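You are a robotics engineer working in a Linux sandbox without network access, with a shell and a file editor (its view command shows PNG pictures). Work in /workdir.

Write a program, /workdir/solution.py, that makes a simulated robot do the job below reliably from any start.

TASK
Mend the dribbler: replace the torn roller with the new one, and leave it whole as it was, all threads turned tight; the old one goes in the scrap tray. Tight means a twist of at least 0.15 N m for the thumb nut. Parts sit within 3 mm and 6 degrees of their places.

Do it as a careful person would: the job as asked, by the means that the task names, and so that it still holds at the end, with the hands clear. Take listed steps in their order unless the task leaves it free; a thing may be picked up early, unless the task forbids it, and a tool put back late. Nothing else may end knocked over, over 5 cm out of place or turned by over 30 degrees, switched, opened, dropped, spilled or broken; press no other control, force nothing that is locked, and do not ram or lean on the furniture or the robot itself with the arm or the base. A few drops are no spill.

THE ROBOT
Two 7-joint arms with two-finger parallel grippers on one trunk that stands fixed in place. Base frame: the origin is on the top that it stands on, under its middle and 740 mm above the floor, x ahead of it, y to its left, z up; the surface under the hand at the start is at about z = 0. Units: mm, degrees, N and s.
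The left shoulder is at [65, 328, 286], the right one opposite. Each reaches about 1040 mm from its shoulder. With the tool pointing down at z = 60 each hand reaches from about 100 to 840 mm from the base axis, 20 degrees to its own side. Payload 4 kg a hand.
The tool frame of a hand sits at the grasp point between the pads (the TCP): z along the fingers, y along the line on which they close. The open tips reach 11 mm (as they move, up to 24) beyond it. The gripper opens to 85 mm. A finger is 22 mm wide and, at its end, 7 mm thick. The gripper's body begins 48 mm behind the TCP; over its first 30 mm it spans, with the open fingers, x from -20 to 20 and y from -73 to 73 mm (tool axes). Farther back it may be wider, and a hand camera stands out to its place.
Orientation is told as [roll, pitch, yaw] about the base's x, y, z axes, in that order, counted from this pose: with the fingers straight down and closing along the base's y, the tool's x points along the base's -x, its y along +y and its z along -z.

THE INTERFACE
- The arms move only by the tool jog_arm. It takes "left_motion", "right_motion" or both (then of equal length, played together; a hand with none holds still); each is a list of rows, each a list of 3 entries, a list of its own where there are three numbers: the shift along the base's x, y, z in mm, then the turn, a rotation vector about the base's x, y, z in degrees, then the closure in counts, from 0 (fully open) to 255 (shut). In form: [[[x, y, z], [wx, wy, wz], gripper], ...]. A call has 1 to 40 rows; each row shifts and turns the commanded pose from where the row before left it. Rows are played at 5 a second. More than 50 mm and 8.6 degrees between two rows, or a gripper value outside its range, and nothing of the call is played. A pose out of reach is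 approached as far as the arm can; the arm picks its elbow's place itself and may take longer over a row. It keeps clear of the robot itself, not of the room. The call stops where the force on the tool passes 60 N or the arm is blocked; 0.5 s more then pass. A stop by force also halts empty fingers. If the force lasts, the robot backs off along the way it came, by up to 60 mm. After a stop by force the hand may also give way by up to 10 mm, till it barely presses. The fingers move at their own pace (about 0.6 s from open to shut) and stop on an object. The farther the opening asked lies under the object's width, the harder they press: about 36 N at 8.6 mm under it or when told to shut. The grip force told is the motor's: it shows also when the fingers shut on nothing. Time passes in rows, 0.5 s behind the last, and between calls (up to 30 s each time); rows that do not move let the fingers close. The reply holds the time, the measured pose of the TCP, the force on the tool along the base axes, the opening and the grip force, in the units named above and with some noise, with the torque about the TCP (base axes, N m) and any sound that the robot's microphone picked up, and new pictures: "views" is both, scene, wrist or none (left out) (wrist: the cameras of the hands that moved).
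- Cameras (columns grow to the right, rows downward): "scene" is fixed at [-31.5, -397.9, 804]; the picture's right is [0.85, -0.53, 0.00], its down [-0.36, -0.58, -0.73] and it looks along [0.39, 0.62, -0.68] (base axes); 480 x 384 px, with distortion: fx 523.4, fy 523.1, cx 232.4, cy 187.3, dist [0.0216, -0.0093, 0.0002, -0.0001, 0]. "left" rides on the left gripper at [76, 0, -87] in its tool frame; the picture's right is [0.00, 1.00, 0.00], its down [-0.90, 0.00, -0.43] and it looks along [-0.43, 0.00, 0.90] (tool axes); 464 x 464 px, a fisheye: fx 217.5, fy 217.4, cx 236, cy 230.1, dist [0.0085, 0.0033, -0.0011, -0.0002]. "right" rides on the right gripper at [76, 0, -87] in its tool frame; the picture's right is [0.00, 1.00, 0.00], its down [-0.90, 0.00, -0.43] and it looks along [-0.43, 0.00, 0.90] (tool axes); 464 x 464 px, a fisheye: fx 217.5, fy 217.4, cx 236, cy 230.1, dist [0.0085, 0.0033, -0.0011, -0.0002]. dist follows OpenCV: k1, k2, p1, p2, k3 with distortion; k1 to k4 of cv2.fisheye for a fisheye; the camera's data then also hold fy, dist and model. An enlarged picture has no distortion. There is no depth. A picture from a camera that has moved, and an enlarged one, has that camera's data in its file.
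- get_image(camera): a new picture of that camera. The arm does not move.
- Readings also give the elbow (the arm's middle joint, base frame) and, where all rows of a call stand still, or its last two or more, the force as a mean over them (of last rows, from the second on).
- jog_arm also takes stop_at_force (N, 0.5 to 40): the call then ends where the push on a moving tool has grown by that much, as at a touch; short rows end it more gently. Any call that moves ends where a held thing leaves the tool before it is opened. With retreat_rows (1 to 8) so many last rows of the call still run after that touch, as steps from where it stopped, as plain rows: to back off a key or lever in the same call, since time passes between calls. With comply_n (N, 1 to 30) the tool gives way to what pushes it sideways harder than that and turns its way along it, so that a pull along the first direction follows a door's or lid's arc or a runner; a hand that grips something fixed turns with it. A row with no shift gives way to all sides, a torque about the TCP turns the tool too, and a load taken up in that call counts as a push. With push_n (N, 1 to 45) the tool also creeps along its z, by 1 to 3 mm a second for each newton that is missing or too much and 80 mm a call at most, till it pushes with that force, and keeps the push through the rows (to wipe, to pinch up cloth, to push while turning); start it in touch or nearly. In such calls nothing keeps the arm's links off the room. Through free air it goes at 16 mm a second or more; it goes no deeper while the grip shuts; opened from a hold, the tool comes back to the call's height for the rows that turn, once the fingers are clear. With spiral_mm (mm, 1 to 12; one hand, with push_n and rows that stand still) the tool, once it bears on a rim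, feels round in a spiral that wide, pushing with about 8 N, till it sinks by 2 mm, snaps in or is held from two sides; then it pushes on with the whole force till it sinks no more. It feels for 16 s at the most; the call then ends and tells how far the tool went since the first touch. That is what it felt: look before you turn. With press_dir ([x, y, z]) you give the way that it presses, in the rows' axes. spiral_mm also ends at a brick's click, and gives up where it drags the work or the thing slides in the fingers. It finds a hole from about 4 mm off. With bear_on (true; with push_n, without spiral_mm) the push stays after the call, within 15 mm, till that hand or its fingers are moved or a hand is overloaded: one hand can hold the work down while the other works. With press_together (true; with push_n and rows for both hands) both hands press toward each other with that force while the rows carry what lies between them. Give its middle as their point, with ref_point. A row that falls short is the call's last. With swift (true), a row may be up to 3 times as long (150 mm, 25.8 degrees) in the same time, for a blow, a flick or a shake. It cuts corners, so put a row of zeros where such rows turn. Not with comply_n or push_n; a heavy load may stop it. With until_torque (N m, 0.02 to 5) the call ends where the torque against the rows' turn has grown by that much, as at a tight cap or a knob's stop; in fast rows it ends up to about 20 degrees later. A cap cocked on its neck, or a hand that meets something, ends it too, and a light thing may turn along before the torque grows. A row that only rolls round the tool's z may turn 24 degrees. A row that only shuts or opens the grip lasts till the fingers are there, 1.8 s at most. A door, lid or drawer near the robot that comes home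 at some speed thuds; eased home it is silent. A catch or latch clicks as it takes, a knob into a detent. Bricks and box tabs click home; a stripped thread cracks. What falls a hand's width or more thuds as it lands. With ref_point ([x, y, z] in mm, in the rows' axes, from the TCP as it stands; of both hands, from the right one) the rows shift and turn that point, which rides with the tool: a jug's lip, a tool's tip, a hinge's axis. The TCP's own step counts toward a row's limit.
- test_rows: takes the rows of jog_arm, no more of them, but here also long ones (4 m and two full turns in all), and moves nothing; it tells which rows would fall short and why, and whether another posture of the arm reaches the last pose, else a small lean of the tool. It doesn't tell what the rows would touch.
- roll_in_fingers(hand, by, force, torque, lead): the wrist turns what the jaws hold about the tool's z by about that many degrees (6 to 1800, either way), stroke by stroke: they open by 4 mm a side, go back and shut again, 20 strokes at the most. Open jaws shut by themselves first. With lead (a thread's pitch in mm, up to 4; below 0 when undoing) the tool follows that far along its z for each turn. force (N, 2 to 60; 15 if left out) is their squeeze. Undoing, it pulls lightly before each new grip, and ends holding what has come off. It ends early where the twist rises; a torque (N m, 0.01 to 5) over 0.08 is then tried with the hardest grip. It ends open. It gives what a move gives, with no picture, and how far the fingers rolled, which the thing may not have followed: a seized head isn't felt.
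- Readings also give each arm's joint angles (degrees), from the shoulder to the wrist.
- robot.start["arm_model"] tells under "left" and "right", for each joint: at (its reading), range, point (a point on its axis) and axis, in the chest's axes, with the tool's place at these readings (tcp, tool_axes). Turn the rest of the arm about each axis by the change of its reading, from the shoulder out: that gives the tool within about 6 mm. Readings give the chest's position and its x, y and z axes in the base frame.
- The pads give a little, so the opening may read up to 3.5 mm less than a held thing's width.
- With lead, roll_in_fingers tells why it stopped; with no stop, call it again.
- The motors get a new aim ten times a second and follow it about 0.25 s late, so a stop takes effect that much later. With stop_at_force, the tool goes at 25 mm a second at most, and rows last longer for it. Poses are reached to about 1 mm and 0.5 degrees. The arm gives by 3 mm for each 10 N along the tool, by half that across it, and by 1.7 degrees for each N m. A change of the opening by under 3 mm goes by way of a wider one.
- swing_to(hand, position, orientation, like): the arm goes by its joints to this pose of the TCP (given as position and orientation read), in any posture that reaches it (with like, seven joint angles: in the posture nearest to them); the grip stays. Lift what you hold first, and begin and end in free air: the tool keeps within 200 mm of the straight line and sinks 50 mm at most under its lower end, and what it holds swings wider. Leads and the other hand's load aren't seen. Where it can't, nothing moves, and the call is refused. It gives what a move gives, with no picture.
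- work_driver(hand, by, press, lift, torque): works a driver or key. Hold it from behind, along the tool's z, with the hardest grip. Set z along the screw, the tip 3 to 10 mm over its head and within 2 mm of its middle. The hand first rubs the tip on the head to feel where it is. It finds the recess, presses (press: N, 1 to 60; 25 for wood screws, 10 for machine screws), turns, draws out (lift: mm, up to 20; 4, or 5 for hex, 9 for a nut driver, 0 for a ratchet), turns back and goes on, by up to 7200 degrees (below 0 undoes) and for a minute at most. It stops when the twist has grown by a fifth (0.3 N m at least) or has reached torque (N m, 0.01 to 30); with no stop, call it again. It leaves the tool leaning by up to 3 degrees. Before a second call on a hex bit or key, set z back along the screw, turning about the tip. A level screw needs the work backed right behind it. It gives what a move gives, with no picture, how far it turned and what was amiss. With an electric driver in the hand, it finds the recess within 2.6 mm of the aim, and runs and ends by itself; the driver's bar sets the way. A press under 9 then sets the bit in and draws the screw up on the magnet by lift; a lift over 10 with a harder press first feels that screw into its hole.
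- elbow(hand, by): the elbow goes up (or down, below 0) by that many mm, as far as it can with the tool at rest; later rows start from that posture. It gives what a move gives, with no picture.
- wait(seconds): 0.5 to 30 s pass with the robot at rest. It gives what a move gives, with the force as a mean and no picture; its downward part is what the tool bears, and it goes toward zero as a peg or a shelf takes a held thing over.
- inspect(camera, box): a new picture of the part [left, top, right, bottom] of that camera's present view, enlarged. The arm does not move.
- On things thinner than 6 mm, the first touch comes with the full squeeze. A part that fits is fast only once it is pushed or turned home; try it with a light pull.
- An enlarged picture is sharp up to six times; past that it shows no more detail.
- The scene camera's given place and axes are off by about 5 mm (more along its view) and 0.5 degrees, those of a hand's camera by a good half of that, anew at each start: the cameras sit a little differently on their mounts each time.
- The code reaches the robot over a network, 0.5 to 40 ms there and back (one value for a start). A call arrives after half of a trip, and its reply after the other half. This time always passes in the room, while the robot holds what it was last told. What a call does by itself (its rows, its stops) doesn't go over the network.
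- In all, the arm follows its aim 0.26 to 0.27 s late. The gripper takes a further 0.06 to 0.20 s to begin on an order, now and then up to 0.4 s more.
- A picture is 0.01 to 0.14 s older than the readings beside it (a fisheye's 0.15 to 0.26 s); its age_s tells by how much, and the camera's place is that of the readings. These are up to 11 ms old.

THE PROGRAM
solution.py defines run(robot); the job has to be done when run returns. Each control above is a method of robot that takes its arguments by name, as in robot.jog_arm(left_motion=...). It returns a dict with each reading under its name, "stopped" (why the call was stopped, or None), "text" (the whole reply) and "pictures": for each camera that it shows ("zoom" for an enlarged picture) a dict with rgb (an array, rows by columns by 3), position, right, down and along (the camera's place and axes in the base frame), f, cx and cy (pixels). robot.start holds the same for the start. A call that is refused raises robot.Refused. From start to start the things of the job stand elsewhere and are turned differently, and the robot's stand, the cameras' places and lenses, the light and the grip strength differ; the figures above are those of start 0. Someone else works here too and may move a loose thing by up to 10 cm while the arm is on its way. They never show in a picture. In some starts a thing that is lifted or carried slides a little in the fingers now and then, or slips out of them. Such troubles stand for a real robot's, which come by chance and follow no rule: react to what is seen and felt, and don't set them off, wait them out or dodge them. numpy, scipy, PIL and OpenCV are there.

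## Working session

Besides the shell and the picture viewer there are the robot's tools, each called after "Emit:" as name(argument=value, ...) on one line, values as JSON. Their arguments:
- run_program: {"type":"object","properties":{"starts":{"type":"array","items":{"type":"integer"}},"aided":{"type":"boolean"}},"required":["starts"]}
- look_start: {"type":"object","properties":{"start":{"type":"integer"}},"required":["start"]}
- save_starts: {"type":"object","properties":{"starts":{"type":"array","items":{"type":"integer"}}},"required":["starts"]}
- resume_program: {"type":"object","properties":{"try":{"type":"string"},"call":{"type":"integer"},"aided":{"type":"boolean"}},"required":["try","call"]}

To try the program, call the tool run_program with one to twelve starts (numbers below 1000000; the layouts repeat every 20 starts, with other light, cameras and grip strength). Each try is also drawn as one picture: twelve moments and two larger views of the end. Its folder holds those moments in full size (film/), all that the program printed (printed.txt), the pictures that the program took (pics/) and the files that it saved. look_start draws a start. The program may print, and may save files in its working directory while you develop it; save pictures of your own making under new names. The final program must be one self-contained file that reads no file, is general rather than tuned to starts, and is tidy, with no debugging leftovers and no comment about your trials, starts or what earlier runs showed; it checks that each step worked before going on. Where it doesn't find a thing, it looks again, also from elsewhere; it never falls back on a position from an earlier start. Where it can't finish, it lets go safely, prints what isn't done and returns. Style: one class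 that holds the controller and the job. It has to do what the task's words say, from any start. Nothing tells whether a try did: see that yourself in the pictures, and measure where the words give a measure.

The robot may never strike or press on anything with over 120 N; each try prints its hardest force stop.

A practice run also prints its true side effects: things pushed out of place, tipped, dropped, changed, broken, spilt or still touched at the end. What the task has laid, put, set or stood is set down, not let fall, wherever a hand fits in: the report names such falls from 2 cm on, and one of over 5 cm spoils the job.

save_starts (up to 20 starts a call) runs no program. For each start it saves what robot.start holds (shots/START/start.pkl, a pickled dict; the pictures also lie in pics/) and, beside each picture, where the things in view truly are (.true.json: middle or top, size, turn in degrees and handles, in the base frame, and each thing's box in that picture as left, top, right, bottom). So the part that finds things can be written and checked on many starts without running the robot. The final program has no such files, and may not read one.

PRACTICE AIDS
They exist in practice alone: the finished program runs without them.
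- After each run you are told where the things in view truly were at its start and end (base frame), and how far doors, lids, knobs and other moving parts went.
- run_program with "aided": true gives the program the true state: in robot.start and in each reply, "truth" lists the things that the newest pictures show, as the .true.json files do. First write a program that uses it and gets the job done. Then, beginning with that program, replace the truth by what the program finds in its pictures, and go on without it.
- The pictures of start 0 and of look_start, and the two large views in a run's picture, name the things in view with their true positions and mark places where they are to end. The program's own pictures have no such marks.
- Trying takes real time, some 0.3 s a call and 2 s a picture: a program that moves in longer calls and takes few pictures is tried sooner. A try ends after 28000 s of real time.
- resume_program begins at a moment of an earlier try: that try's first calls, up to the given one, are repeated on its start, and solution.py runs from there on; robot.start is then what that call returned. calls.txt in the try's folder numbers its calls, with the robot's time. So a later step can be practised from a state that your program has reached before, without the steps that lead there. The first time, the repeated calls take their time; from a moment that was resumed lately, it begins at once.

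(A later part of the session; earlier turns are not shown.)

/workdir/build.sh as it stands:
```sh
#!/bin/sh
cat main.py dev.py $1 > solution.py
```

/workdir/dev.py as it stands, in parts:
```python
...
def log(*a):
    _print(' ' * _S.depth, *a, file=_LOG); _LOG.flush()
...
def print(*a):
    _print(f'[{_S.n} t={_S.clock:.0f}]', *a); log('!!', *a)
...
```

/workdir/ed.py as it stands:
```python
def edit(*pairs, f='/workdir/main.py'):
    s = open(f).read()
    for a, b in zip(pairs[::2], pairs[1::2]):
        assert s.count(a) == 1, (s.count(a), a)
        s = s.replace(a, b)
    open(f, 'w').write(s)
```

Emit:
run_program(starts=[48,283,277,296,269,219,40,279,231,230], aided=true)

```text
start 48: the program ran to its end; ended at 741 s after 405 calls; force stops 0; side effects: none; picture: runs/047_start48/film.png
truly, at the start (base frame, mm): new roller middle [428.0, 157.0, 9.0], turned -68.0 degrees; bearing bridge middle [360.0, 100.0, 58.0], turned -90.0 degrees; thumb nut middle [372.0, 146.0, 62.0], turned -90.0 degrees; thumb nut middle [372.0, 54.0, 62.0], turned -90.0 degrees; torn roller middle [349.0, 100.0, 40.0], turned -90.0 degrees; scrap top [445.0, -135.0, 4.0], turned -90.0 degrees; scrap tray middle [445.0, -135.0, 15.0], turned -90.0 degrees; leaflet middle [625.0, 126.0, 133.0], turned -89.0 degrees; roller rest middle [300.0, -90.0, 6.0], turned -90.0 degrees
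truly, at the end (base frame, mm): new roller middle [349.0, 100.0, 40.0], turned -90.0 degrees; bearing bridge middle [360.0, 100.0, 58.0], turned -90.0 degrees; thumb nut middle [372.0, 146.0, 62.0], turned -127.0 degrees; thumb nut middle [372.0, 54.0, 62.0], turned -121.0 degrees; torn roller middle [443.0, -135.0, 13.0], turned -90.0 degrees; scrap top [445.0, -135.0, 4.0], turned -90.0 degrees; leaflet middle [625.0, 126.0, 133.0], turned -89.0 degrees; roller rest middle [300.0, -90.0, 6.0], turned -90.0 degrees; scrap tray middle [445.0, -135.0, 15.0], turned -90.0 degrees
[403 t=738] The dribbler is mended.
[405 t=741] end

start 283: the program ran to its end; ended at 833 s after 459 calls; force stops 0; side effects: none; picture: runs/047_start283/film.png
truly, at the start (base frame, mm): new roller middle [425.0, 90.0, 9.0], turned -101.0 degrees; bearing bridge middle [360.0, 100.0, 58.0], turned -90.0 degrees; thumb nut middle [372.0, 146.0, 62.0], turned -90.0 degrees; thumb nut middle [372.0, 54.0, 62.0], turned -90.0 degrees; torn roller middle [349.0, 100.0, 40.0], turned -90.0 degrees; scrap top [445.0, -135.0, 4.0], turned -90.0 degrees; leaflet middle [586.0, 190.0, 133.0], turned -83.0 degrees; roller rest middle [300.0, -90.0, 6.0], turned -90.0 degrees; scrap tray middle [445.0, -135.0, 15.0], turned -90.0 degrees
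truly, at the end (base frame, mm): new roller middle [349.0, 101.0, 40.0], turned -90.0 degrees; bearing bridge middle [359.0, 99.0, 58.0], turned -90.0 degrees; thumb nut middle [372.0, 146.0, 62.0], turned -131.0 degrees; thumb nut middle [372.0, 54.0, 62.0], turned -134.0 degrees; torn roller middle [442.0, -134.0, 13.0], turned -90.0 degrees; scrap top [445.0, -135.0, 4.0], turned -90.0 degrees; leaflet middle [586.0, 190.0, 133.0], turned -83.0 degrees; roller rest middle [300.0, -90.0, 6.0], turned -90.0 degrees; scrap tray middle [445.0, -135.0, 15.0], turned -90.0 degrees
[177 t=338] Trying again: the new roller has moved.
[241 t=441] Trying again: the new roller did not go into its seat.
[457 t=831] The dribbler is mended.
[459 t=833] end

start 277: the program ran to its end; ended at 688 s after 369 calls; force stops 0; side effects: none; picture: runs/047_start277/film.png
truly, at the start (base frame, mm): new roller middle [395.0, 148.0, 9.0], turned -101.0 degrees; bearing bridge middle [310.0, 50.0, 58.0], turned -90.0 degrees; thumb nut middle [322.0, 96.0, 62.0], turned -90.0 degrees; thumb nut middle [322.0, 4.0, 62.0], turned -90.0 degrees; torn roller middle [299.0, 50.0, 40.0], turned -90.0 degrees; scrap top [395.0, -185.0, 4.0], turned -90.0 degrees; leaflet middle [543.0, 123.0, 133.0], turned -91.0 degrees; scrap tray middle [395.0, -185.0, 15.0], turned -90.0 degrees; roller rest middle [250.0, -140.0, 6.0], turned -90.0 degrees
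truly, at the end (base frame, mm): new roller middle [299.0, 50.0, 40.0], turned -90.0 degrees; bearing bridge middle [309.0, 50.0, 58.0], turned -90.0 degrees; thumb nut middle [322.0, 96.0, 62.0], turned 79.0 degrees; thumb nut middle [322.0, 4.0, 62.0], turned -136.0 degrees; torn roller middle [397.0, -184.0, 13.0], turned -90.0 degrees; scrap top [395.0, -185.0, 4.0], turned -90.0 degrees; leaflet middle [543.0, 123.0, 133.0], turned -91.0 degrees; roller rest middle [250.0, -140.0, 6.0], turned -90.0 degrees; scrap tray middle [395.0, -185.0, 15.0], turned -90.0 degrees
[367 t=685] The dribbler is mended.
[369 t=688] end

start 296: the program ran to its end; ended at 712 s after 401 calls; force stops 0; side effects: none; picture: runs/047_start296/film.png
truly, at the start (base frame, mm): new roller middle [395.0, -17.0, 9.0], turned -176.0 degrees; bearing bridge middle [360.0, 100.0, 58.0], turned -90.0 degrees; thumb nut middle [372.0, 146.0, 62.0], turned -90.0 degrees; thumb nut middle [372.0, 54.0, 62.0], turned -90.0 degrees; scrap top [445.0, -135.0, 4.0], turned -90.0 degrees; leaflet middle [621.0, 119.0, 133.0], turned -90.0 degrees; scrap tray middle [445.0, -135.0, 15.0], turned -90.0 degrees; roller rest middle [300.0, -90.0, 6.0], turned -90.0 degrees
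truly, at the end (base frame, mm): new roller middle [349.0, 101.0, 40.0], turned -90.0 degrees; bearing bridge middle [361.0, 101.0, 58.0], turned -90.0 degrees; thumb nut middle [372.0, 146.0, 62.0], turned -126.0 degrees; thumb nut middle [372.0, 54.0, 62.0], turned -123.0 degrees; torn roller middle [445.0, -136.0, 13.0], turned -90.0 degrees; scrap top [445.0, -135.0, 4.0], turned -90.0 degrees; leaflet middle [621.0, 119.0, 133.0], turned -90.0 degrees; roller rest middle [300.0, -90.0, 6.0], turned -90.0 degrees; scrap tray middle [445.0, -135.0, 15.0], turned -90.0 degrees
[205 t=370] Trying again: the bridge has moved.
[399 t=709] The dribbler is mended.
[401 t=712] end

start 269: the program ran to its end; ended at 682 s after 370 calls; force stops 0; side effects: none; picture: runs/047_start269/film.png
truly, at the start (base frame, mm): new roller middle [207.0, 133.0, 9.0], turned 114.0 degrees; bearing bridge middle [360.0, 100.0, 58.0], turned -90.0 degrees; thumb nut middle [372.0, 146.0, 62.0], turned -90.0 degrees; thumb nut middle [372.0, 54.0, 62.0], turned -90.0 degrees; torn roller middle [349.0, 100.0, 40.0], turned -90.0 degrees; scrap top [445.0, -135.0, 4.0], turned -90.0 degrees; leaflet middle [535.0, 278.0, 133.0], turned -91.0 degrees; roller rest middle [300.0, -90.0, 6.0], turned -90.0 degrees; scrap tray middle [445.0, -135.0, 15.0], turned -90.0 degrees
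truly, at the end (base frame, mm): new roller middle [349.0, 100.0, 40.0], turned -90.0 degrees; bearing bridge middle [360.0, 100.0, 58.0], turned -90.0 degrees; thumb nut middle [372.0, 146.0, 62.0], turned -124.0 degrees; thumb nut middle [372.0, 54.0, 62.0], turned -134.0 degrees; torn roller middle [448.0, -134.0, 13.0], turned -90.0 degrees; scrap top [445.0, -135.0, 4.0], turned -90.0 degrees; leaflet middle [535.0, 278.0, 133.0], turned -91.0 degrees; roller rest middle [300.0, -90.0, 6.0], turned -90.0 degrees; scrap tray middle [445.0, -135.0, 15.0], turned -90.0 degrees
[368 t=679] The dribbler is mended.
[370 t=682] end

start 219: the program ran to its end; ended at 765 s after 427 calls; force stops 0; side effects: none; picture: runs/047_start219/film.png
truly, at the start (base frame, mm): new roller middle [335.0, 178.0, 18.0], turned 162.0 degrees; bearing bridge middle [360.0, 100.0, 58.0], turned -90.0 degrees; thumb nut middle [372.0, 146.0, 62.0], turned -90.0 degrees; thumb nut middle [372.0, 54.0, 62.0], turned -90.0 degrees; scrap top [445.0, -135.0, 4.0], turned -90.0 degrees; leaflet middle [549.0, 276.0, 133.0], turned -80.0 degrees; scrap tray middle [445.0, -135.0, 15.0], turned -90.0 degrees; roller rest middle [300.0, -90.0, 6.0], turned -90.0 degrees
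truly, at the end (base frame, mm): new roller middle [349.0, 100.0, 40.0], turned -90.0 degrees; bearing bridge middle [361.0, 101.0, 58.0], turned -90.0 degrees; thumb nut middle [372.0, 146.0, 62.0], turned -129.0 degrees; thumb nut middle [372.0, 54.0, 62.0], turned -137.0 degrees; torn roller middle [448.0, -135.0, 13.0], turned -90.0 degrees; scrap top [445.0, -135.0, 4.0], turned -90.0 degrees; leaflet middle [549.0, 276.0, 133.0], turned -80.0 degrees; roller rest middle [300.0, -90.0, 6.0], turned -90.0 degrees; scrap tray middle [445.0, -135.0, 15.0], turned -90.0 degrees
[425 t=762] The dribbler is mended.
[427 t=764] end

start 40: the program ran to its end; ended at 691 s after 381 calls; force stops 0; side effects: none; picture: runs/047_start40/film.png
truly, at the start (base frame, mm): new roller middle [471.0, 82.0, 9.0], turned 40.0 degrees; bearing bridge middle [360.0, 100.0, 58.0], turned -90.0 degrees; thumb nut middle [372.0, 146.0, 62.0], turned -90.0 degrees; thumb nut middle [372.0, 54.0, 62.0], turned -90.0 degrees; torn roller middle [349.0, 100.0, 40.0], turned -90.0 degrees; scrap top [445.0, -135.0, 4.0], turned -90.0 degrees; leaflet middle [612.0, 300.0, 133.0], turned -91.0 degrees; roller rest middle [300.0, -90.0, 6.0], turned -90.0 degrees; scrap tray middle [445.0, -135.0, 15.0], turned -90.0 degrees
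truly, at the end (base frame, mm): new roller middle [349.0, 99.0, 40.0], turned -90.0 degrees; bearing bridge middle [361.0, 100.0, 58.0], turned -90.0 degrees; thumb nut middle [372.0, 146.0, 62.0], turned -127.0 degrees; thumb nut middle [372.0, 54.0, 62.0], turned -115.0 degrees; torn roller middle [447.0, -135.0, 13.0], turned -90.0 degrees; scrap top [445.0, -135.0, 4.0], turned -90.0 degrees; leaflet middle [612.0, 300.0, 133.0], turned -91.0 degrees; roller rest middle [300.0, -90.0, 6.0], turned -90.0 degrees; scrap tray middle [445.0, -135.0, 15.0], turned -90.0 degrees
[379 t=689] The dribbler is mended.
[381 t=691] end

start 279: the program ran to its end; ended at 685 s after 369 calls; force stops 0; side effects: none; picture: runs/047_start279/film.png
truly, at the start (base frame, mm): new roller middle [335.0, 178.0, 18.0], turned 162.0 degrees; bearing bridge middle [360.0, 100.0, 58.0], turned -90.0 degrees; thumb nut middle [372.0, 146.0, 62.0], turned -90.0 degrees; thumb nut middle [372.0, 54.0, 62.0], turned -90.0 degrees; torn roller middle [349.0, 100.0, 40.0], turned -90.0 degrees; scrap top [445.0, -135.0, 4.0], turned -90.0 degrees; leaflet middle [549.0, 276.0, 133.0], turned -80.0 degrees; scrap tray middle [445.0, -135.0, 15.0], turned -90.0 degrees; roller rest middle [300.0, -90.0, 6.0], turned -90.0 degrees
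truly, at the end (base frame, mm): new roller middle [349.0, 101.0, 40.0], turned -90.0 degrees; bearing bridge middle [360.0, 101.0, 58.0], turned -90.0 degrees; thumb nut middle [372.0, 146.0, 62.0], turned -126.0 degrees; thumb nut middle [372.0, 54.0, 62.0], turned -135.0 degrees; torn roller middle [442.0, -135.0, 13.0], turned -90.0 degrees; scrap top [445.0, -135.0, 4.0], turned -90.0 degrees; leaflet middle [549.0, 276.0, 133.0], turned -80.0 degrees; roller rest middle [300.0, -90.0, 6.0], turned -90.0 degrees; scrap tray middle [445.0, -135.0, 15.0], turned -90.0 degrees
[367 t=682] The dribbler is mended.
[369 t=685] end

start 231: the program ran to its end; ended at 704 s after 372 calls; force stops 0; side effects: none; picture: runs/047_start231/film.png
truly, at the start (base frame, mm): new roller middle [461.0, -8.0, 9.0], turned -95.0 degrees; bearing bridge middle [360.0, 100.0, 58.0], turned -90.0 degrees; thumb nut middle [372.0, 146.0, 62.0], turned -90.0 degrees; thumb nut middle [372.0, 54.0, 62.0], turned -90.0 degrees; torn roller middle [349.0, 100.0, 40.0], turned -90.0 degrees; scrap top [173.0, -97.0, 4.0], turned 91.0 degrees; leaflet middle [615.0, 177.0, 133.0], turned -88.0 degrees; roller rest middle [300.0, -90.0, 6.0], turned -90.0 degrees; scrap tray middle [173.0, -97.0, 15.0], turned 91.0 degrees
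truly, at the end (base frame, mm): new roller middle [349.0, 99.0, 40.0], turned -90.0 degrees; bearing bridge middle [359.0, 99.0, 58.0], turned -90.0 degrees; thumb nut middle [372.0, 54.0, 62.0], turned -116.0 degrees; thumb nut middle [372.0, 146.0, 62.0], turned -103.0 degrees; torn roller middle [172.0, -97.0, 13.0], turned -89.0 degrees; scrap top [173.0, -97.0, 4.0], turned 91.0 degrees; leaflet middle [615.0, 177.0, 133.0], turned -88.0 degrees; roller rest middle [300.0, -90.0, 6.0], turned -90.0 degrees; scrap tray middle [173.0, -97.0, 15.0], turned 91.0 degrees
[370 t=701] The dribbler is mended.
[372 t=704] end

start 230: the program ran to its end; ended at 711 s after 387 calls; force stops 0; side effects: none; picture: runs/047_start230/film.png
truly, at the start (base frame, mm): new roller middle [320.0, 86.0, 18.0], turned 84.0 degrees; bearing bridge middle [360.0, 100.0, 58.0], turned -90.0 degrees; thumb nut middle [372.0, 146.0, 62.0], turned -90.0 degrees; thumb nut middle [372.0, 54.0, 62.0], turned -90.0 degrees; scrap top [445.0, -135.0, 4.0], turned -90.0 degrees; leaflet middle [534.0, 278.0, 133.0], turned -87.0 degrees; roller rest middle [300.0, -90.0, 6.0], turned -90.0 degrees; scrap tray middle [445.0, -135.0, 15.0], turned -90.0 degrees
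truly, at the end (base frame, mm): new roller middle [350.0, 101.0, 40.0], turned -90.0 degrees; bearing bridge middle [360.0, 99.0, 58.0], turned -90.0 degrees; thumb nut middle [372.0, 146.0, 62.0], turned -138.0 degrees; thumb nut middle [372.0, 54.0, 62.0], turned -134.0 degrees; torn roller middle [447.0, -136.0, 13.0], turned -90.0 degrees; scrap top [445.0, -135.0, 4.0], turned -90.0 degrees; leaflet middle [534.0, 278.0, 133.0], turned -87.0 degrees; roller rest middle [300.0, -90.0, 6.0], turned -90.0 degrees; scrap tray middle [445.0, -135.0, 15.0], turned -90.0 degrees
[385 t=708] The dribbler is mended.
[387 t=711] end
```

```bash
cd /workdir && cat lg.sh lh.sh; ./lg.sh 047_start283 160 275 230
```

```text
#!/bin/sh
# lg.sh RUN FROM TO : condensed log
grep -v ' fit \[' runs/$1/log.txt | awk "/#$2 /,/#$3 /" | grep -v "out of reach, appr\|by.: 300\|inspect\|get_image\|> change_to right\|> survey\|> spot_part\|> find" | sed 's/ F \[[^]]*\] M \[[^]]*\]//; s/  */ /g' | cut -c1-${4:-170}
#!/bin/sh
# lh.sh RUN FROM TO : headlines only
grep -v ' fit \[' runs/$1/log.txt | awk "/#$2 /,/#$3 /" | awk '/^ *#/{n=$1} /!!|TRUTH|> take |> lay|> park|INJECT|change_to left|held /{print n, $0} /> locate/{l=1} l&&/^ *=/{print n,"located",$0; l=0}' | sed 's/  */ /g' | cut -c1-${4:-150}
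 #160 323 2r [444.7, -134.0, 74.6] [0.1, 0.0, -89.9] w 31.9 j7 74.2 ez 631 
 > seat_new_roller
 > fetch new roller [348.95 100.03 40. ] [ 0. 0. -89.98] [348.95 100.03 40. ] [ 0. 0. -89.98]
 #162 324 3r [444.6, -135.8, 115.9] [0.1, 0.0, -89.9] w 31.9 j7 72.7 ez 648 
 #163 327 13r [398.4, 51.0, 327.9] [-0.3, -0.1, -0.1] w 85.4 j7 129.1 ez 658 
 = [424.49 93.99 9. ] [ 0. 0. 76.43]
 = [424.49 93.99 9. ] [ 0. 0. 76.43]
 > plan_grasp new roller [424.49 93.99 9. ] [ 0. 0. 76.43] [348.95 100.03 40. ] [ 0. 0. -89.98]
 #165 test_rows every row is in reach
 = [429.89 116.35 26. ] [ 0. 0. -103.57] 26 new roller
 > pick_up new roller [424.49 93.99 9. ] [ 0. 0. 76.43] [348.95 100.03 40. ] [ 0. 0. -89.98]
 > plan_grasp new roller [424.49 93.99 9. ] [ 0. 0. 76.43] [348.95 100.03 40. ] [ 0. 0. -89.98]
 #166 test_rows every row is in reach
 = [429.89 116.35 26. ] [ 0. 0. -103.57] 26 new roller
 > locate new roller . [429.89 116.35 106. ] [ 0. 0. -103.57]
 #167 332 14r [374.8, 126.7, 115.9] [-0.1, -0.3, -103.5] w 31.8 j7 30.1 ez 591 
 #168 332 2r [374.8, 126.6, 116.3] [-0.1, -0.2, -103.4] w 31.8 j7 30.2 ez 591 
 #170 334 3r [430.1, 115.0, 116.4] [-0.1, -0.2, -103.4] w 31.8 j7 35.3 ez 572 
 #171 335 2r [429.8, 114.9, 115.9] [-0.1, -0.3, -103.4] w 31.8 j7 35.3 ez 576 
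 = [424.4 89.79 9.3 ] [ 0. -0.15 -101.35]
 TRUTH new roller [425.0, 90.0, 9.0] -101.0 0
 > plan_grasp new roller [424.4 89.79 9.3 ] [ 0. -0.15 -101.35] [348.95 100.03 40. ] [ 0. 0. -89.98]
 #173 test_rows every row is in reach
 = [427.36 104.54 26.27] [ 0. -0.15 -101.35] 26 new roller
 #174 336 2r [427.2, 102.4, 115.6] [-0.1, -0.3, -101.6] w 25.7 j7 37.7 ez 580 
 #175 338 3r [427.7, 105.8, 68.3] [-0.1, -0.3, -101.6] w 25.7 j7 37.9 ez 559 
 #176 338 2r [427.6, 105.9, 68.6] [-0.1, -0.3, -101.6] w 25.7 j7 37.9 ez 560 
 !! Trying again: the new roller has moved.
 > seat_new_roller
 > fetch new roller [348.95 100.03 40. ] [ 0. 0. -89.98] [348.95 100.03 40. ] [ 0. 0. -89.98]
 #178 340 3r [428.1, 105.0, 116.3] [-0.1, -0.3, -101.6] w 25.7 j7 36.9 ez 580 
 #179 343 14r [398.9, 50.9, 330.3] [0.0, 0.2, 0.0] w 85.3 j7 128.7 ez 658 
 = [472.73 137.01 9. ] [ 0. 0. 78.69]
 = [472.73 137.01 9. ] [ 0. 0. 78.69]
 > plan_grasp new roller [472.73 137.01 9. ] [ 0. 0. 78.69] [348.95 100.03 40. ] [ 0. 0. -89.98]
 #181 test_rows every row is in reach
 = [468.7 130.68 28.31] [-8. 0. 78.69] 26 new roller
 > pick_up new roller [472.73 137.01 9. ] [ 0. 0. 78.69] [348.95 100.03 40. ] [ 0. 0. -89.98]
 > plan_grasp new roller [472.73 137.01 9. ] [ 0. 0. 78.69] [348.95 100.03 40. ] [ 0. 0. -89.98]
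 #182 test_rows every row is in reach
 = [468.7 130.68 28.31] [-8. 0. 78.69] 26 new roller
 > locate new roller . [468.7 130.68 108.31] [-8. 0. 78.69]
 #183 352 37r [413.8, 142.1, 118.0] [-8.1, 0.3, 78.9] w 32.2 j7 -129.6 ez 521 
 #185 356 2r [413.8, 141.9, 118.2] [-8.1, 0.2, 79.0] w 32.2 j7 -154.1 ez 577 
 #187 357 3r [467.6, 130.3, 120.8] [-8.0, 0.3, 78.9] w 32.2 j7 -149.0 ez 564 
 #188 358 2r [467.2, 130.5, 121.4] [-8.0, 0.3, 79.0] w 32.2 j7 -149.1 ez 564 
 = [472.76 133.7 10.12] [ 0. -0.26 -101.07]
 TRUTH new roller [473.0, 133.0, 9.0] -101.0 118
 > plan_grasp new roller [472.76 133.7 10.12] [ 0. -0.26 -101.07] [348.95 100.03 40. ] [ 0. 0. -89.98]
 #190 test_rows every row is in reach
 = [468.36 111.21 27.23] [ 0. 0.26 78.93] 26 new roller
 #191 360 3r [468.2, 111.1, 119.2] [0.0, 0.0, 79.0] w 26.0 j7 -142.7 ez 560 
 #192 361 3r [469.0, 111.6, 70.4] [0.1, 0.2, 79.0] w 26.0 j7 -142.1 ez 541 
 #193 362 2r [469.1, 111.6, 70.8] [0.1, 0.2, 79.0] w 26.0 j7 -142.1 ez 541 
 > take new roller [472.76 133.7 10.12] [ 0. -0.26 -101.07] [468.36 111.21 27.23] [ 0. 0.26 78.93]
 #195 364 9r {'stop_at_force': 4} [467.8, 109.5, 27.7] [0.2, 0.3, 79.0] w 26.0 j7 -141.5 ez 521 
 #196 365 1r [467.9, 109.6, 28.9] [0.2, 0.3, 79.0] w 18.0 j7 -141.5 ez 521 
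 #197 367 5r {'stop_at_force': 15} [468.7, 110.6, 54.2] [0.1, 0.3, 79.0] w 18.0 j7 -141.7 ez 533 
 > park
 > free_place
 #198 test_rows every row is in reach
 = [413.77 229.53 27.67] [ 0. 0.04 123.93]
 > carry [413.77 229.53 27.67] [ 0. 0.04 123.93]
 #199 370 11r [413.8, 226.9, 65.3] [0.0, -0.1, 123.9] w 17.5 j7 -113.6 ez 490 
 #200 371 2r [413.6, 226.8, 65.4] [0.0, -0.1, 123.8] w 17.5 j7 -113.6 ez 491 
 > lay [413.77 229.53 27.67] [ 0. 0.04 123.93]
 #202 372 2r [413.4, 227.8, 46.7] [0.1, 0.0, 123.9] w 17.5 j7 -113.6 ez 481 
 #203 374 12r {'stop_at_force': 3.0} [413.9, 229.0, 28.7] [0.0, 0.0, 123.8] w 17.5 j7 -113.6 ez 470 stopped in row 10 (right hand): the force on the tool changed by as much as was asked; the commanded pose now 
 #204 376 1r [413.6, 229.7, 28.6] [0.0, 0.0, 123.9] w 32.5 j7 -113.6 ez 470 
 #205 377 4r [414.5, 228.5, 74.1] [0.0, 0.0, 123.8] w 32.5 j7 -113.4 ez 492 
 > fetch new roller [348.95 100.03 40. ] [ 0. 0. -89.98] [348.95 100.03 40. ] [ 0. 0. -89.98]
 #206 378 3r [416.0, 228.7, 117.1] [0.0, 0.0, 123.8] w 32.5 j7 -113.3 ez 508 
 #207 385 31r [400.5, 49.5, 329.1] [0.1, 0.1, 0.1] w 84.6 j7 109.6 ez 622 
 = [396.34 252.39 9. ] [ 0. 0. 122.91]
 = [396.34 252.39 9. ] [ 0. 0. 122.91]
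 > plan_grasp new roller [396.34 252.39 9. ] [ 0. 0. 122.91] [348.95 100.03 40. ] [ 0. 0. -89.98]
 #209 test_rows every row is in reach
 = [396.34 252.39 26. ] [ 0. 0. 122.91] 32 new roller
 > pick_up new roller [396.34 252.39 9. ] [ 0. 0. 122.91] [348.95 100.03 40. ] [ 0. 0. -89.98]
 > plan_grasp new roller [396.34 252.39 9. ] [ 0. 0. 122.91] [348.95 100.03 40. ] [ 0. 0. -89.98]
 #210 test_rows every row is in reach
 = [396.34 252.39 26. ] [ 0. 0. 122.91] 32 new roller
 > locate new roller . [396.34 252.39 106. ] [ 0. 0. 122.91]
 #211 393 31r [347.1, 223.3, 116.9] [0.2, 0.0, 123.1] w 32.3 j7 -117.6 ez 544 
 #212 394 2r [347.0, 223.3, 117.2] [0.2, 0.0, 123.2] w 32.3 j7 -117.6 ez 544 
 #214 395 3r [396.2, 252.0, 115.8] [0.3, 0.0, 123.2] w 32.3 j7 -115.2 ez 494 
 #215 396 2r [396.0, 252.1, 116.0] [0.2, 0.0, 123.2] w 32.3 j7 -115.3 ez 491 
 = [400.06 249.46 9.3 ] [ -0. 0.15 -56.26]
 TRUTH new roller [400.0, 249.0, 9.0] -56.0 117
 > plan_grasp new roller [400.06 249.46 9.3 ] [ -0. 0.15 -56.26] [348.95 100.03 40. ] [ 0. 0. -89.98]
 #217 test_rows every row is in reach
 = [400.08 249.43 26.3 ] [ 0. -0.15 123.74] 32 new roller
 #218 398 2r [398.9, 248.9, 95.7] [0.1, -0.1, 123.7] w 32.3 j7 -114.4 ez 491 
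 #219 399 2r [399.0, 249.0, 67.3] [0.1, -0.1, 123.7] w 32.3 j7 -114.2 ez 479 
 #220 400 2r [399.1, 249.0, 67.5] [0.1, -0.1, 123.7] w 32.3 j7 -114.2 ez 479 
 > take new roller [400.06 249.46 9.3 ] [ -0. 0.15 -56.26] [400.08 249.43 26.3 ] [ 0. -0.15 123.74]
 #222 402 9r {'stop_at_force': 4} [399.4, 251.1, 26.6] [0.1, -0.1, 123.7] w 32.3 j7 -114.2 ez 461 
 #223 403 1r [399.4, 251.1, 26.6] [0.1, -0.1, 123.7] w 17.7 j7 -114.2 ez 461 
 #224 405 5r {'stop_at_force': 15} [399.0, 251.5, 52.0] [0.1, -0.1, 123.7] w 17.7 j7 -114.3 ez 469 
 > bring_over [348.95 100.03 40. ] [ 0. 0. -89.98] 15
 > carry [348.95 101.8 57.29] [-0. 0.05 89.98]
 #225 408 12r [347.2, 103.0, 104.2] [-0.1, 0.3, 90.1] w 17.7 j7 -139.6 ez 607 
 > measure_load
 #226 409 2r [346.9, 103.5, 104.5] [-0.1, 0.2, 90.2] w 17.7 j7 -139.6 ez 606 
 held [ 1.71 0.06 17.81] [ -0. 0.53 179.91] world [346.88 101.72 86.7 ] [ 0.1 0.33 -89.71]
 TRUTH new roller [347.0, 102.0, 87.0] -90.0 115
 #228 410 4r [347.6, 104.2, 73.5] [0.0, 0.2, 90.2] w 17.7 j7 -139.0 ez 595 
 = [349.01 101.91 57.79] [-0. 0.53 89.93]
 #229 412 12r {'stop_at_force': 3.0} [348.3, 103.7, 67.9] [0.1, 0.6, 90.2] w 17.7 j7 -138.9 ez 587 stopped in row 6 (right hand): the force on the tool changed by as much as was asked; the commanded pose now l
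 #230 420 35r {'push_n': 3} [348.3, 104.8, 67.4] [0.0, 0.3, 90.1] w 17.7 j7 -138.9 ez 587 
 #231 421 9r {'stop_at_force': 3.0} [347.7, 103.4, 67.4] [0.1, 0.4, 90.1] w 17.7 j7 -138.9 ez 590 stopped in row 3 (right hand): the force on the tool changed by as much as was asked; the commanded pose now l
 #232 428 35r {'push_n': 3} [347.6, 103.0, 64.0] [0.0, 0.8, 89.7] w 17.7 j7 -139.3 ez 587 
 #233 430 6r {'stop_at_force': 3.0} [347.9, 103.0, 63.7] [0.0, 0.7, 89.8] w 17.7 j7 -139.1 ez 583 stopped in row 3 (right hand): the force on the tool changed by as much as was asked; the commanded pose now l
 > park
 > free_place
 #234 test_rows every row is in reach
 = [188.72 -8.63 26.79] [ -0. 0.53 134.8 ]
 > carry [188.72 -8.63 26.79] [ -0. 0.53 134.8 ]
 #235 434 15r [187.3, -5.9, 62.6] [-0.1, 0.5, 134.9] w 17.7 j7 -115.2 ez 655 
 #236 435 2r [187.5, -5.8, 62.4] [-0.1, 0.5, 134.9] w 17.7 j7 -115.2 ez 654 
 > lay [188.72 -8.63 26.79] [ -0. 0.53 134.8 ]
 #238 436 2r [188.6, -7.3, 44.1] [-0.1, 0.5, 134.9] w 17.7 j7 -115.0 ez 640 
 #239 438 12r {'stop_at_force': 3.0} [187.2, -6.7, 26.7] [-0.1, 0.4, 134.9] w 17.7 j7 -115.0 ez 632 stopped in row 9 (right hand): the force on the tool changed by as much as was asked; the commanded pose now l
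 #240 439 1r [187.2, -6.7, 26.6] [-0.1, 0.5, 134.9] w 32.5 j7 -115.0 ez 632 
 #241 441 4r [187.0, -8.4, 72.4] [-0.1, 0.4, 134.9] w 32.5 j7 -114.5 ez 658 
 !! Trying again: the new roller did not go into its seat.
 > seat_new_roller
 > fetch new roller [348.95 100.03 40. ] [ 0. 0. -89.98] [348.95 100.03 40. ] [ 0. 0. -89.98]
 #242 442 3r [187.4, -8.5, 116.5] [-0.1, 0.4, 134.9] w 32.5 j7 -114.2 ez 677 
 #243 448 30r [400.4, 51.5, 331.8] [0.2, 0.0, 0.2] w 85.3 j7 112.3 ez 628 
 = [188.9 1.26 9. ] [ 0. 0. 135.]
 = [188.9 1.26 9. ] [ 0. 0. 135.]
 > plan_grasp new roller [188.9 1.26 9. ] [ 0. 0. 135.] [348.95 100.03 40. ] [ 0. 0. -89.98]
 #245 test_rows every row is in reach
 = [183.95 6.21 26. ] [ 0. 0. 135.] 26 new roller
 > pick_up new roller [188.9 1.26 9. ] [ 0. 0. 135.] [348.95 100.03 40. ] [ 0. 0. -89.98]
 > plan_grasp new roller [188.9 1.26 9. ] [ 0. 0. 135.] [348.95 100.03 40. ] [ 0. 0. -89.98]
 #246 test_rows every row is in reach
 = [183.95 6.21 26. ] [ 0. 0. 135.] 26 new roller
 > locate new roller . [183.95 6.21 106. ] [ 0. 0. 135.]
 #247 456 30r [223.1, 43.2, 116.6] [0.2, 0.1, 135.2] w 32.1 j7 -108.8 ez 657 
 #248 457 2r [223.3, 43.3, 116.9] [0.2, 0.0, 135.2] w 32.1 j7 -108.7 ez 657 
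 #250 459 3r [182.2, 4.5, 105.2] [0.2, 0.1, 135.2] w 32.1 j7 -112.2 ez 670 
 #251 460 2r [182.4, 4.7, 105.0] [0.2, 0.1, 135.2] w 32.1 j7 -112.2 ez 670 
 = [189.49 -7.96 10.07] [ -0. -0.53 -44.95]
 TRUTH new roller [189.0, -8.0, 9.0] -45.0 117
 > plan_grasp new roller [189.49 -7.96 10.07] [ -0. -0.53 -44.95] [348.95 100.03 40. ] [ 0. 0. -89.98]
 #253 test_rows every row is in reach
 = [189.38 -7.85 27.07] [ 0. 0.53 135.05] 32 new roller
 #254 461 2r [189.4, -8.8, 96.5] [0.0, 0.5, 135.2] w 32.1 j7 -110.9 ez 670 
 #255 462 2r [189.4, -9.7, 67.3] [0.0, 0.5, 135.2] w 32.1 j7 -110.5 ez 654 
 #256 463 2r [189.5, -9.5, 67.6] [0.0, 0.5, 135.2] w 32.1 j7 -110.5 ez 655 
 > take new roller [189.49 -7.96 10.07] [ -0. -0.53 -44.95] [189.38 -7.85 27.07] [ 0. 0.53 135.05]
 #258 466 9r {'stop_at_force': 4} [189.0, -6.3, 28.3] [0.0, 0.5, 135.2] w 32.1 j7 -110.0 ez 634 
 #259 467 1r [189.0, -6.5, 28.4] [0.0, 0.5, 134.7] w 17.6 j7 -110.4 ez 634 
 #260 468 5r {'stop_at_force': 15} [190.2, -6.9, 54.2] [0.0, 0.5, 134.7] w 17.6 j7 -110.3 ez 646 
 > bring_over [348.95 100.03 40. ] [ 0. 0. -89.98] 15
 > carry [348.96 101.25 58.34] [ 0. -0.03 89.67]
 #261 472 14r [350.1, 102.4, 84.6] [0.0, 0.0, 89.6] w 17.6 j7 -135.4 ez 594 
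 > measure_load
 #262 473 2r [349.9, 102.1, 84.5] [0.0, 0.0, 89.7] w 17.6 j7 -135.4 ez 594 
 held [ 1.7 -0.13 19.8 ] [ -0. 0.82 179.84] world [350.02 100.4 64.7 ] [ 0. 0.82 -90.14]
 TRUTH new roller [350.0, 101.0, 65.0] -90.0 117
 #264 474 2r [348.9, 102.4, 75.4] [0.2, 0.9, 89.7] w 17.6 j7 -135.8 ez 588 
 = [348.83 102.02 59.78] [ 0. 0.82 89.86]
 #265 475 12r {'stop_at_force': 3.0} [348.7, 102.4, 69.2] [0.2, 0.8, 89.7] w 17.6 j7 -135.5 ez 588 stopped in row 5 (right hand): the force on the tool changed by as much as was asked; the commanded pose now l
 #266 483 35r {'push_n': 3} [348.9, 101.9, 59.4] [0.2, 0.7, 89.7] w 17.6 j7 -135.2 ez 581 
 #267 484 2r {'stop_at_force': 3.0} [348.8, 101.7, 59.4] [-0.1, 0.6, 89.7] w 17.6 j7 -135.3 ez 582 stopped in row 2 (right hand): the force on the tool changed by as much as was asked; the commanded pose now l
 #268 485 1r [347.6, 102.0, 59.5] [-0.1, 0.6, 89.7] w 32.5 j7 -135.4 ez 582 
 > check_seated new roller [348.95 100.03 40. ] [ 0. 0. -89.98]
 #269 486 4r [348.2, 102.3, 89.3] [-0.1, 1.0, 89.7] w 32.5 j7 -136.2 ez 597 
 > locate new roller . [348.68 101.82 114.38] [-0.1 0.68 89.7 ]
 #270 488 3r [347.0, 102.2, 115.7] [-0.1, 1.0, 89.7] w 32.5 j7 -136.8 ez 607 
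 #271 489 3r [404.0, 102.3, 115.4] [0.0, 1.0, 89.7] w 32.5 j7 -132.4 ez 585 
 #272 490 2r [403.9, 102.5, 115.9] [-0.1, 1.0, 89.7] w 32.5 j7 -132.4 ez 587 
 #274 491 3r [349.7, 102.5, 116.9] [-0.1, 1.0, 89.7] w 32.5 j7 -136.5 ez 606 
 #275 492 2r [349.9, 102.5, 116.5] [-0.1, 1.0, 89.7] w 32.5 j7 -136.4 ez 605 
```

```bash
cd /workdir && cat > t61.py <<'EOF'
import re, glob, numpy as np, sys
num = lambda s: np.array([float(v) for v in re.findall(r'-?\d+\.?\d*(?:e-?\d+)?', s)])
for f in sorted(glob.glob('runs/0[3-9]*/log.txt')):
    if f < 'runs/' + sys.argv[1]: continue
    L = open(f).read().split('\n')
    for i, l in enumerate(L):
        if '> bring_over' in l and l.strip().endswith(' 15'):
            seat = num(l)[:6]
            out = []; goal = None; tr = None; world = None
            for m in L[i+1:i+40]:
                s = m.strip()
                if s.startswith('held'): world = num(s.split('world')[1])
                if s.startswith('TRUTH'): tr = num(s)
                if s.startswith('= ') and goal is None: goal = num(s); continue
                if goal is not None and s.startswith('#') and ('stop_at' in s or 'push_n' in s):
                    p = num(s.split('}')[1])
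                    a = np.radians(seat[5]); R = np.array([[np.cos(a), np.sin(a), 0], [-np.sin(a), np.cos(a), 0], [0, 0, 1]])
                    out.append(('F' if 'stop_at' in s else 'W') + str(np.round(R @ (p[:3] - goal[:3]), 1)) + ('f' + str(np.round(R @ p[6:9], 0)) if len(out) == 0 else ''))
                elif goal is not None and out: break
            print(f[5:-8], ' '.join(out))
EOF
python3 t61.py 030
```

```text
040_start44 F[-0.3  0.1 10.5]f[0. 0. 1.] W[0.6 0.4 0.4] F[0.6 0.1 0.4]
040_start45 F[-0.3 -0.1  4.3]f[-0. -0.  1.] W[-0.   0.3  0.1] F[-0.1 -0.1  0.5]
040_start46 F[ 0.1 -0.2  1.7]f[-1.  1. -1.]
040_start47 F[-0.1  1.   9.5]f[ 1.  0. -1.] W[-0.1  0.2  0. ] F[-0.   0.3 -0.2]
040_start48 F[ 0.3  0.1 -0.8]f[-0. -0.  0.]
040_start49 F[-0.4 -0.5 10.1]f[0. 1. 0.] W[-0.3 -0.3  0.8] F[-0.2 -0.3  0.5]
040_start50 F[-0.1 -0.5 -0.3]f[-1. -0.  0.]
040_start51 F[-0.2 -0.1 -0.1]f[0. 0. 1.]
040_start52 F[1.3 0.3 8.2]f[ 0.  0. -0.] W[ 1.2 -0.3  0.5] F[ 1.  -0.1 -0.2]
040_start53 F[-0.  -0.1  5.9]f[-0. -0. -1.] W[-0.  -0.2 -0.3] F[-0.  -0.4 -0.1]
040_start54 F[1.3 1.1 9.9]f[ 0. -1.  0.] W[0.7 0.4 4.8] F[0.3 0.  0.2]
040_start55 F[-0.9  1.3  9.8]f[ 1. -0.  1.] W[-0.7  1.2  5.8] F[-0.6  0.9  5.3] W[-0.9  0.3  1.5] F[-0.6  0.   0.2]
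046_start219 F[1.4 0.5 0.2]f[-0. -1.  1.]
046_start230 F[-1.3  0.2  9.7]f[1. 0. 1.] W[-0.6  0.4 -0.4] F[-0.7  0.3 -0.1]
046_start231 F[-0.4  0.1  0.2]f[ 1. -0.  0.]
046_start269 F[ 1.5 -0.5  8.4]f[ 0. -0.  1.] W[ 1.3 -0.6  0.3] F[ 1.4 -0.7  0.2]
046_start271 F[-0.2  0.7  6.1]f[-0. -1. -0.] W[-0.6  0.4 -0. ] F[-0.5  0.3 -0.2]
046_start277 F[-0.4 -0.2  0. ]f[-0. -0.  0.]
046_start277 F[-0.5  0.1 10.1]f[-1. -0. -0.] W[-0.2  0.5  0.1] F[-0.   0.2 -0.1]
046_start279 F[-0.2 -0.2  4.4]f[ 0.  1. -1.] W[-0.2 -0.1 -0.4] F[-0.2  0.  -0.6]
046_start283 F[-0.1 -0.3  4.7]f[-0.  2.  0.] W[-0.5  0.  -0.7] F[-0.5 -0.3 -0.6]
046_start283 F[-0.2  0.8  5.8]f[1. 1. 0.] W[-0.3  0.5 -0.1] F[-0.3  0.5 -0.1]
046_start283 F[-0.4  0.9  5.7]f[ 1. -0.  1.] W[-0.3  0.3 -0.7] F[-0.3  0.5 -0.8]
046_start296 F[-0.7 -0.6 10.1]f[-0. -0. -0.] W[ 0.  -0.1  2.3] F[-0.2 -0.2  0.3]
046_start40 F[0.6 0.8 0.2]f[ 1. -0.  1.]
046_start42 F[-2.2  0.2  9.9]f[ 0. -0. -0.] W[-1.3  0.2  9.7] F[-1.3  0.3  9.8] W[-0.5 -0.1  2.7] F[-0.3 -0.4  0.8]
046_start48 F[-0.1 -0.5 -0.1]f[1. 0. 1.]
047_start219 F[-0.8 -0.5  9.8]f[ 1.  0. -0.] W[-2.  -0.3  9.2] F[-0.8 -0.1  9.4] W[ 0.  -0.1  1.8] F[-0.   0.2  1. ]
047_start230 F[-1.5  0.5  9.6]f[ 0. -1.  1.] W[-0.7  0.7  2.4] F[-0.5  0.6  0.1]
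047_start231 F[ 0.8 -0.7  9.5]f[-0.  0.  1.] W[-0.2 -0.3 -0.5] F[-0.1 -0.2 -0.5]
047_start269 F[0.8 0.3 0.3]f[-1.  0.  0.]
047_start277 F[ 0.1  0.5 -0. ]f[ 1. -0.  1.]
047_start279 F[-0.1 -0.1 -0.7]f[ 1. -0. -0.]
047_start283 F[-1.8 -0.7 10.1]f[-0. -0. -0.] W[-2.9 -0.7  9.6] F[-1.5 -1.3  9.6] W[-1.1 -1.4  6.2] F[-1.1 -1.1  5.9]
047_start283 F[-0.4 -0.1  9.4]f[-1.  1.  0.] W[ 0.1  0.1 -0.4] F[ 0.3 -0.  -0.4]
047_start296 F[-0.2  0.8  9.9]f[ 1. -0.  1.] W[0.2 0.1 0.1] F[ 0.3 -0.2  0. ]
047_start40 F[0.7 0.5 0.7]f[ 0. -1.  0.]
047_start48 F[ 1.4 -0.4  8.9]f[ 0.  0. -0.] W[ 0.4 -0.2  0.7] F[ 0.6 -0.3  0. ]
```

```bash
cd /workdir && python3 - <<'EOF'
from ed import edit
edit("for swing in (1.5, 3):", "for swing in (1.5, 3, 1.5):")
EOF
sed -i 's/^SEED, COUNT = .*/SEED, COUNT = 7, 2/' tw2.py && ./build.sh tw2.py
```

```text
(no output)
```

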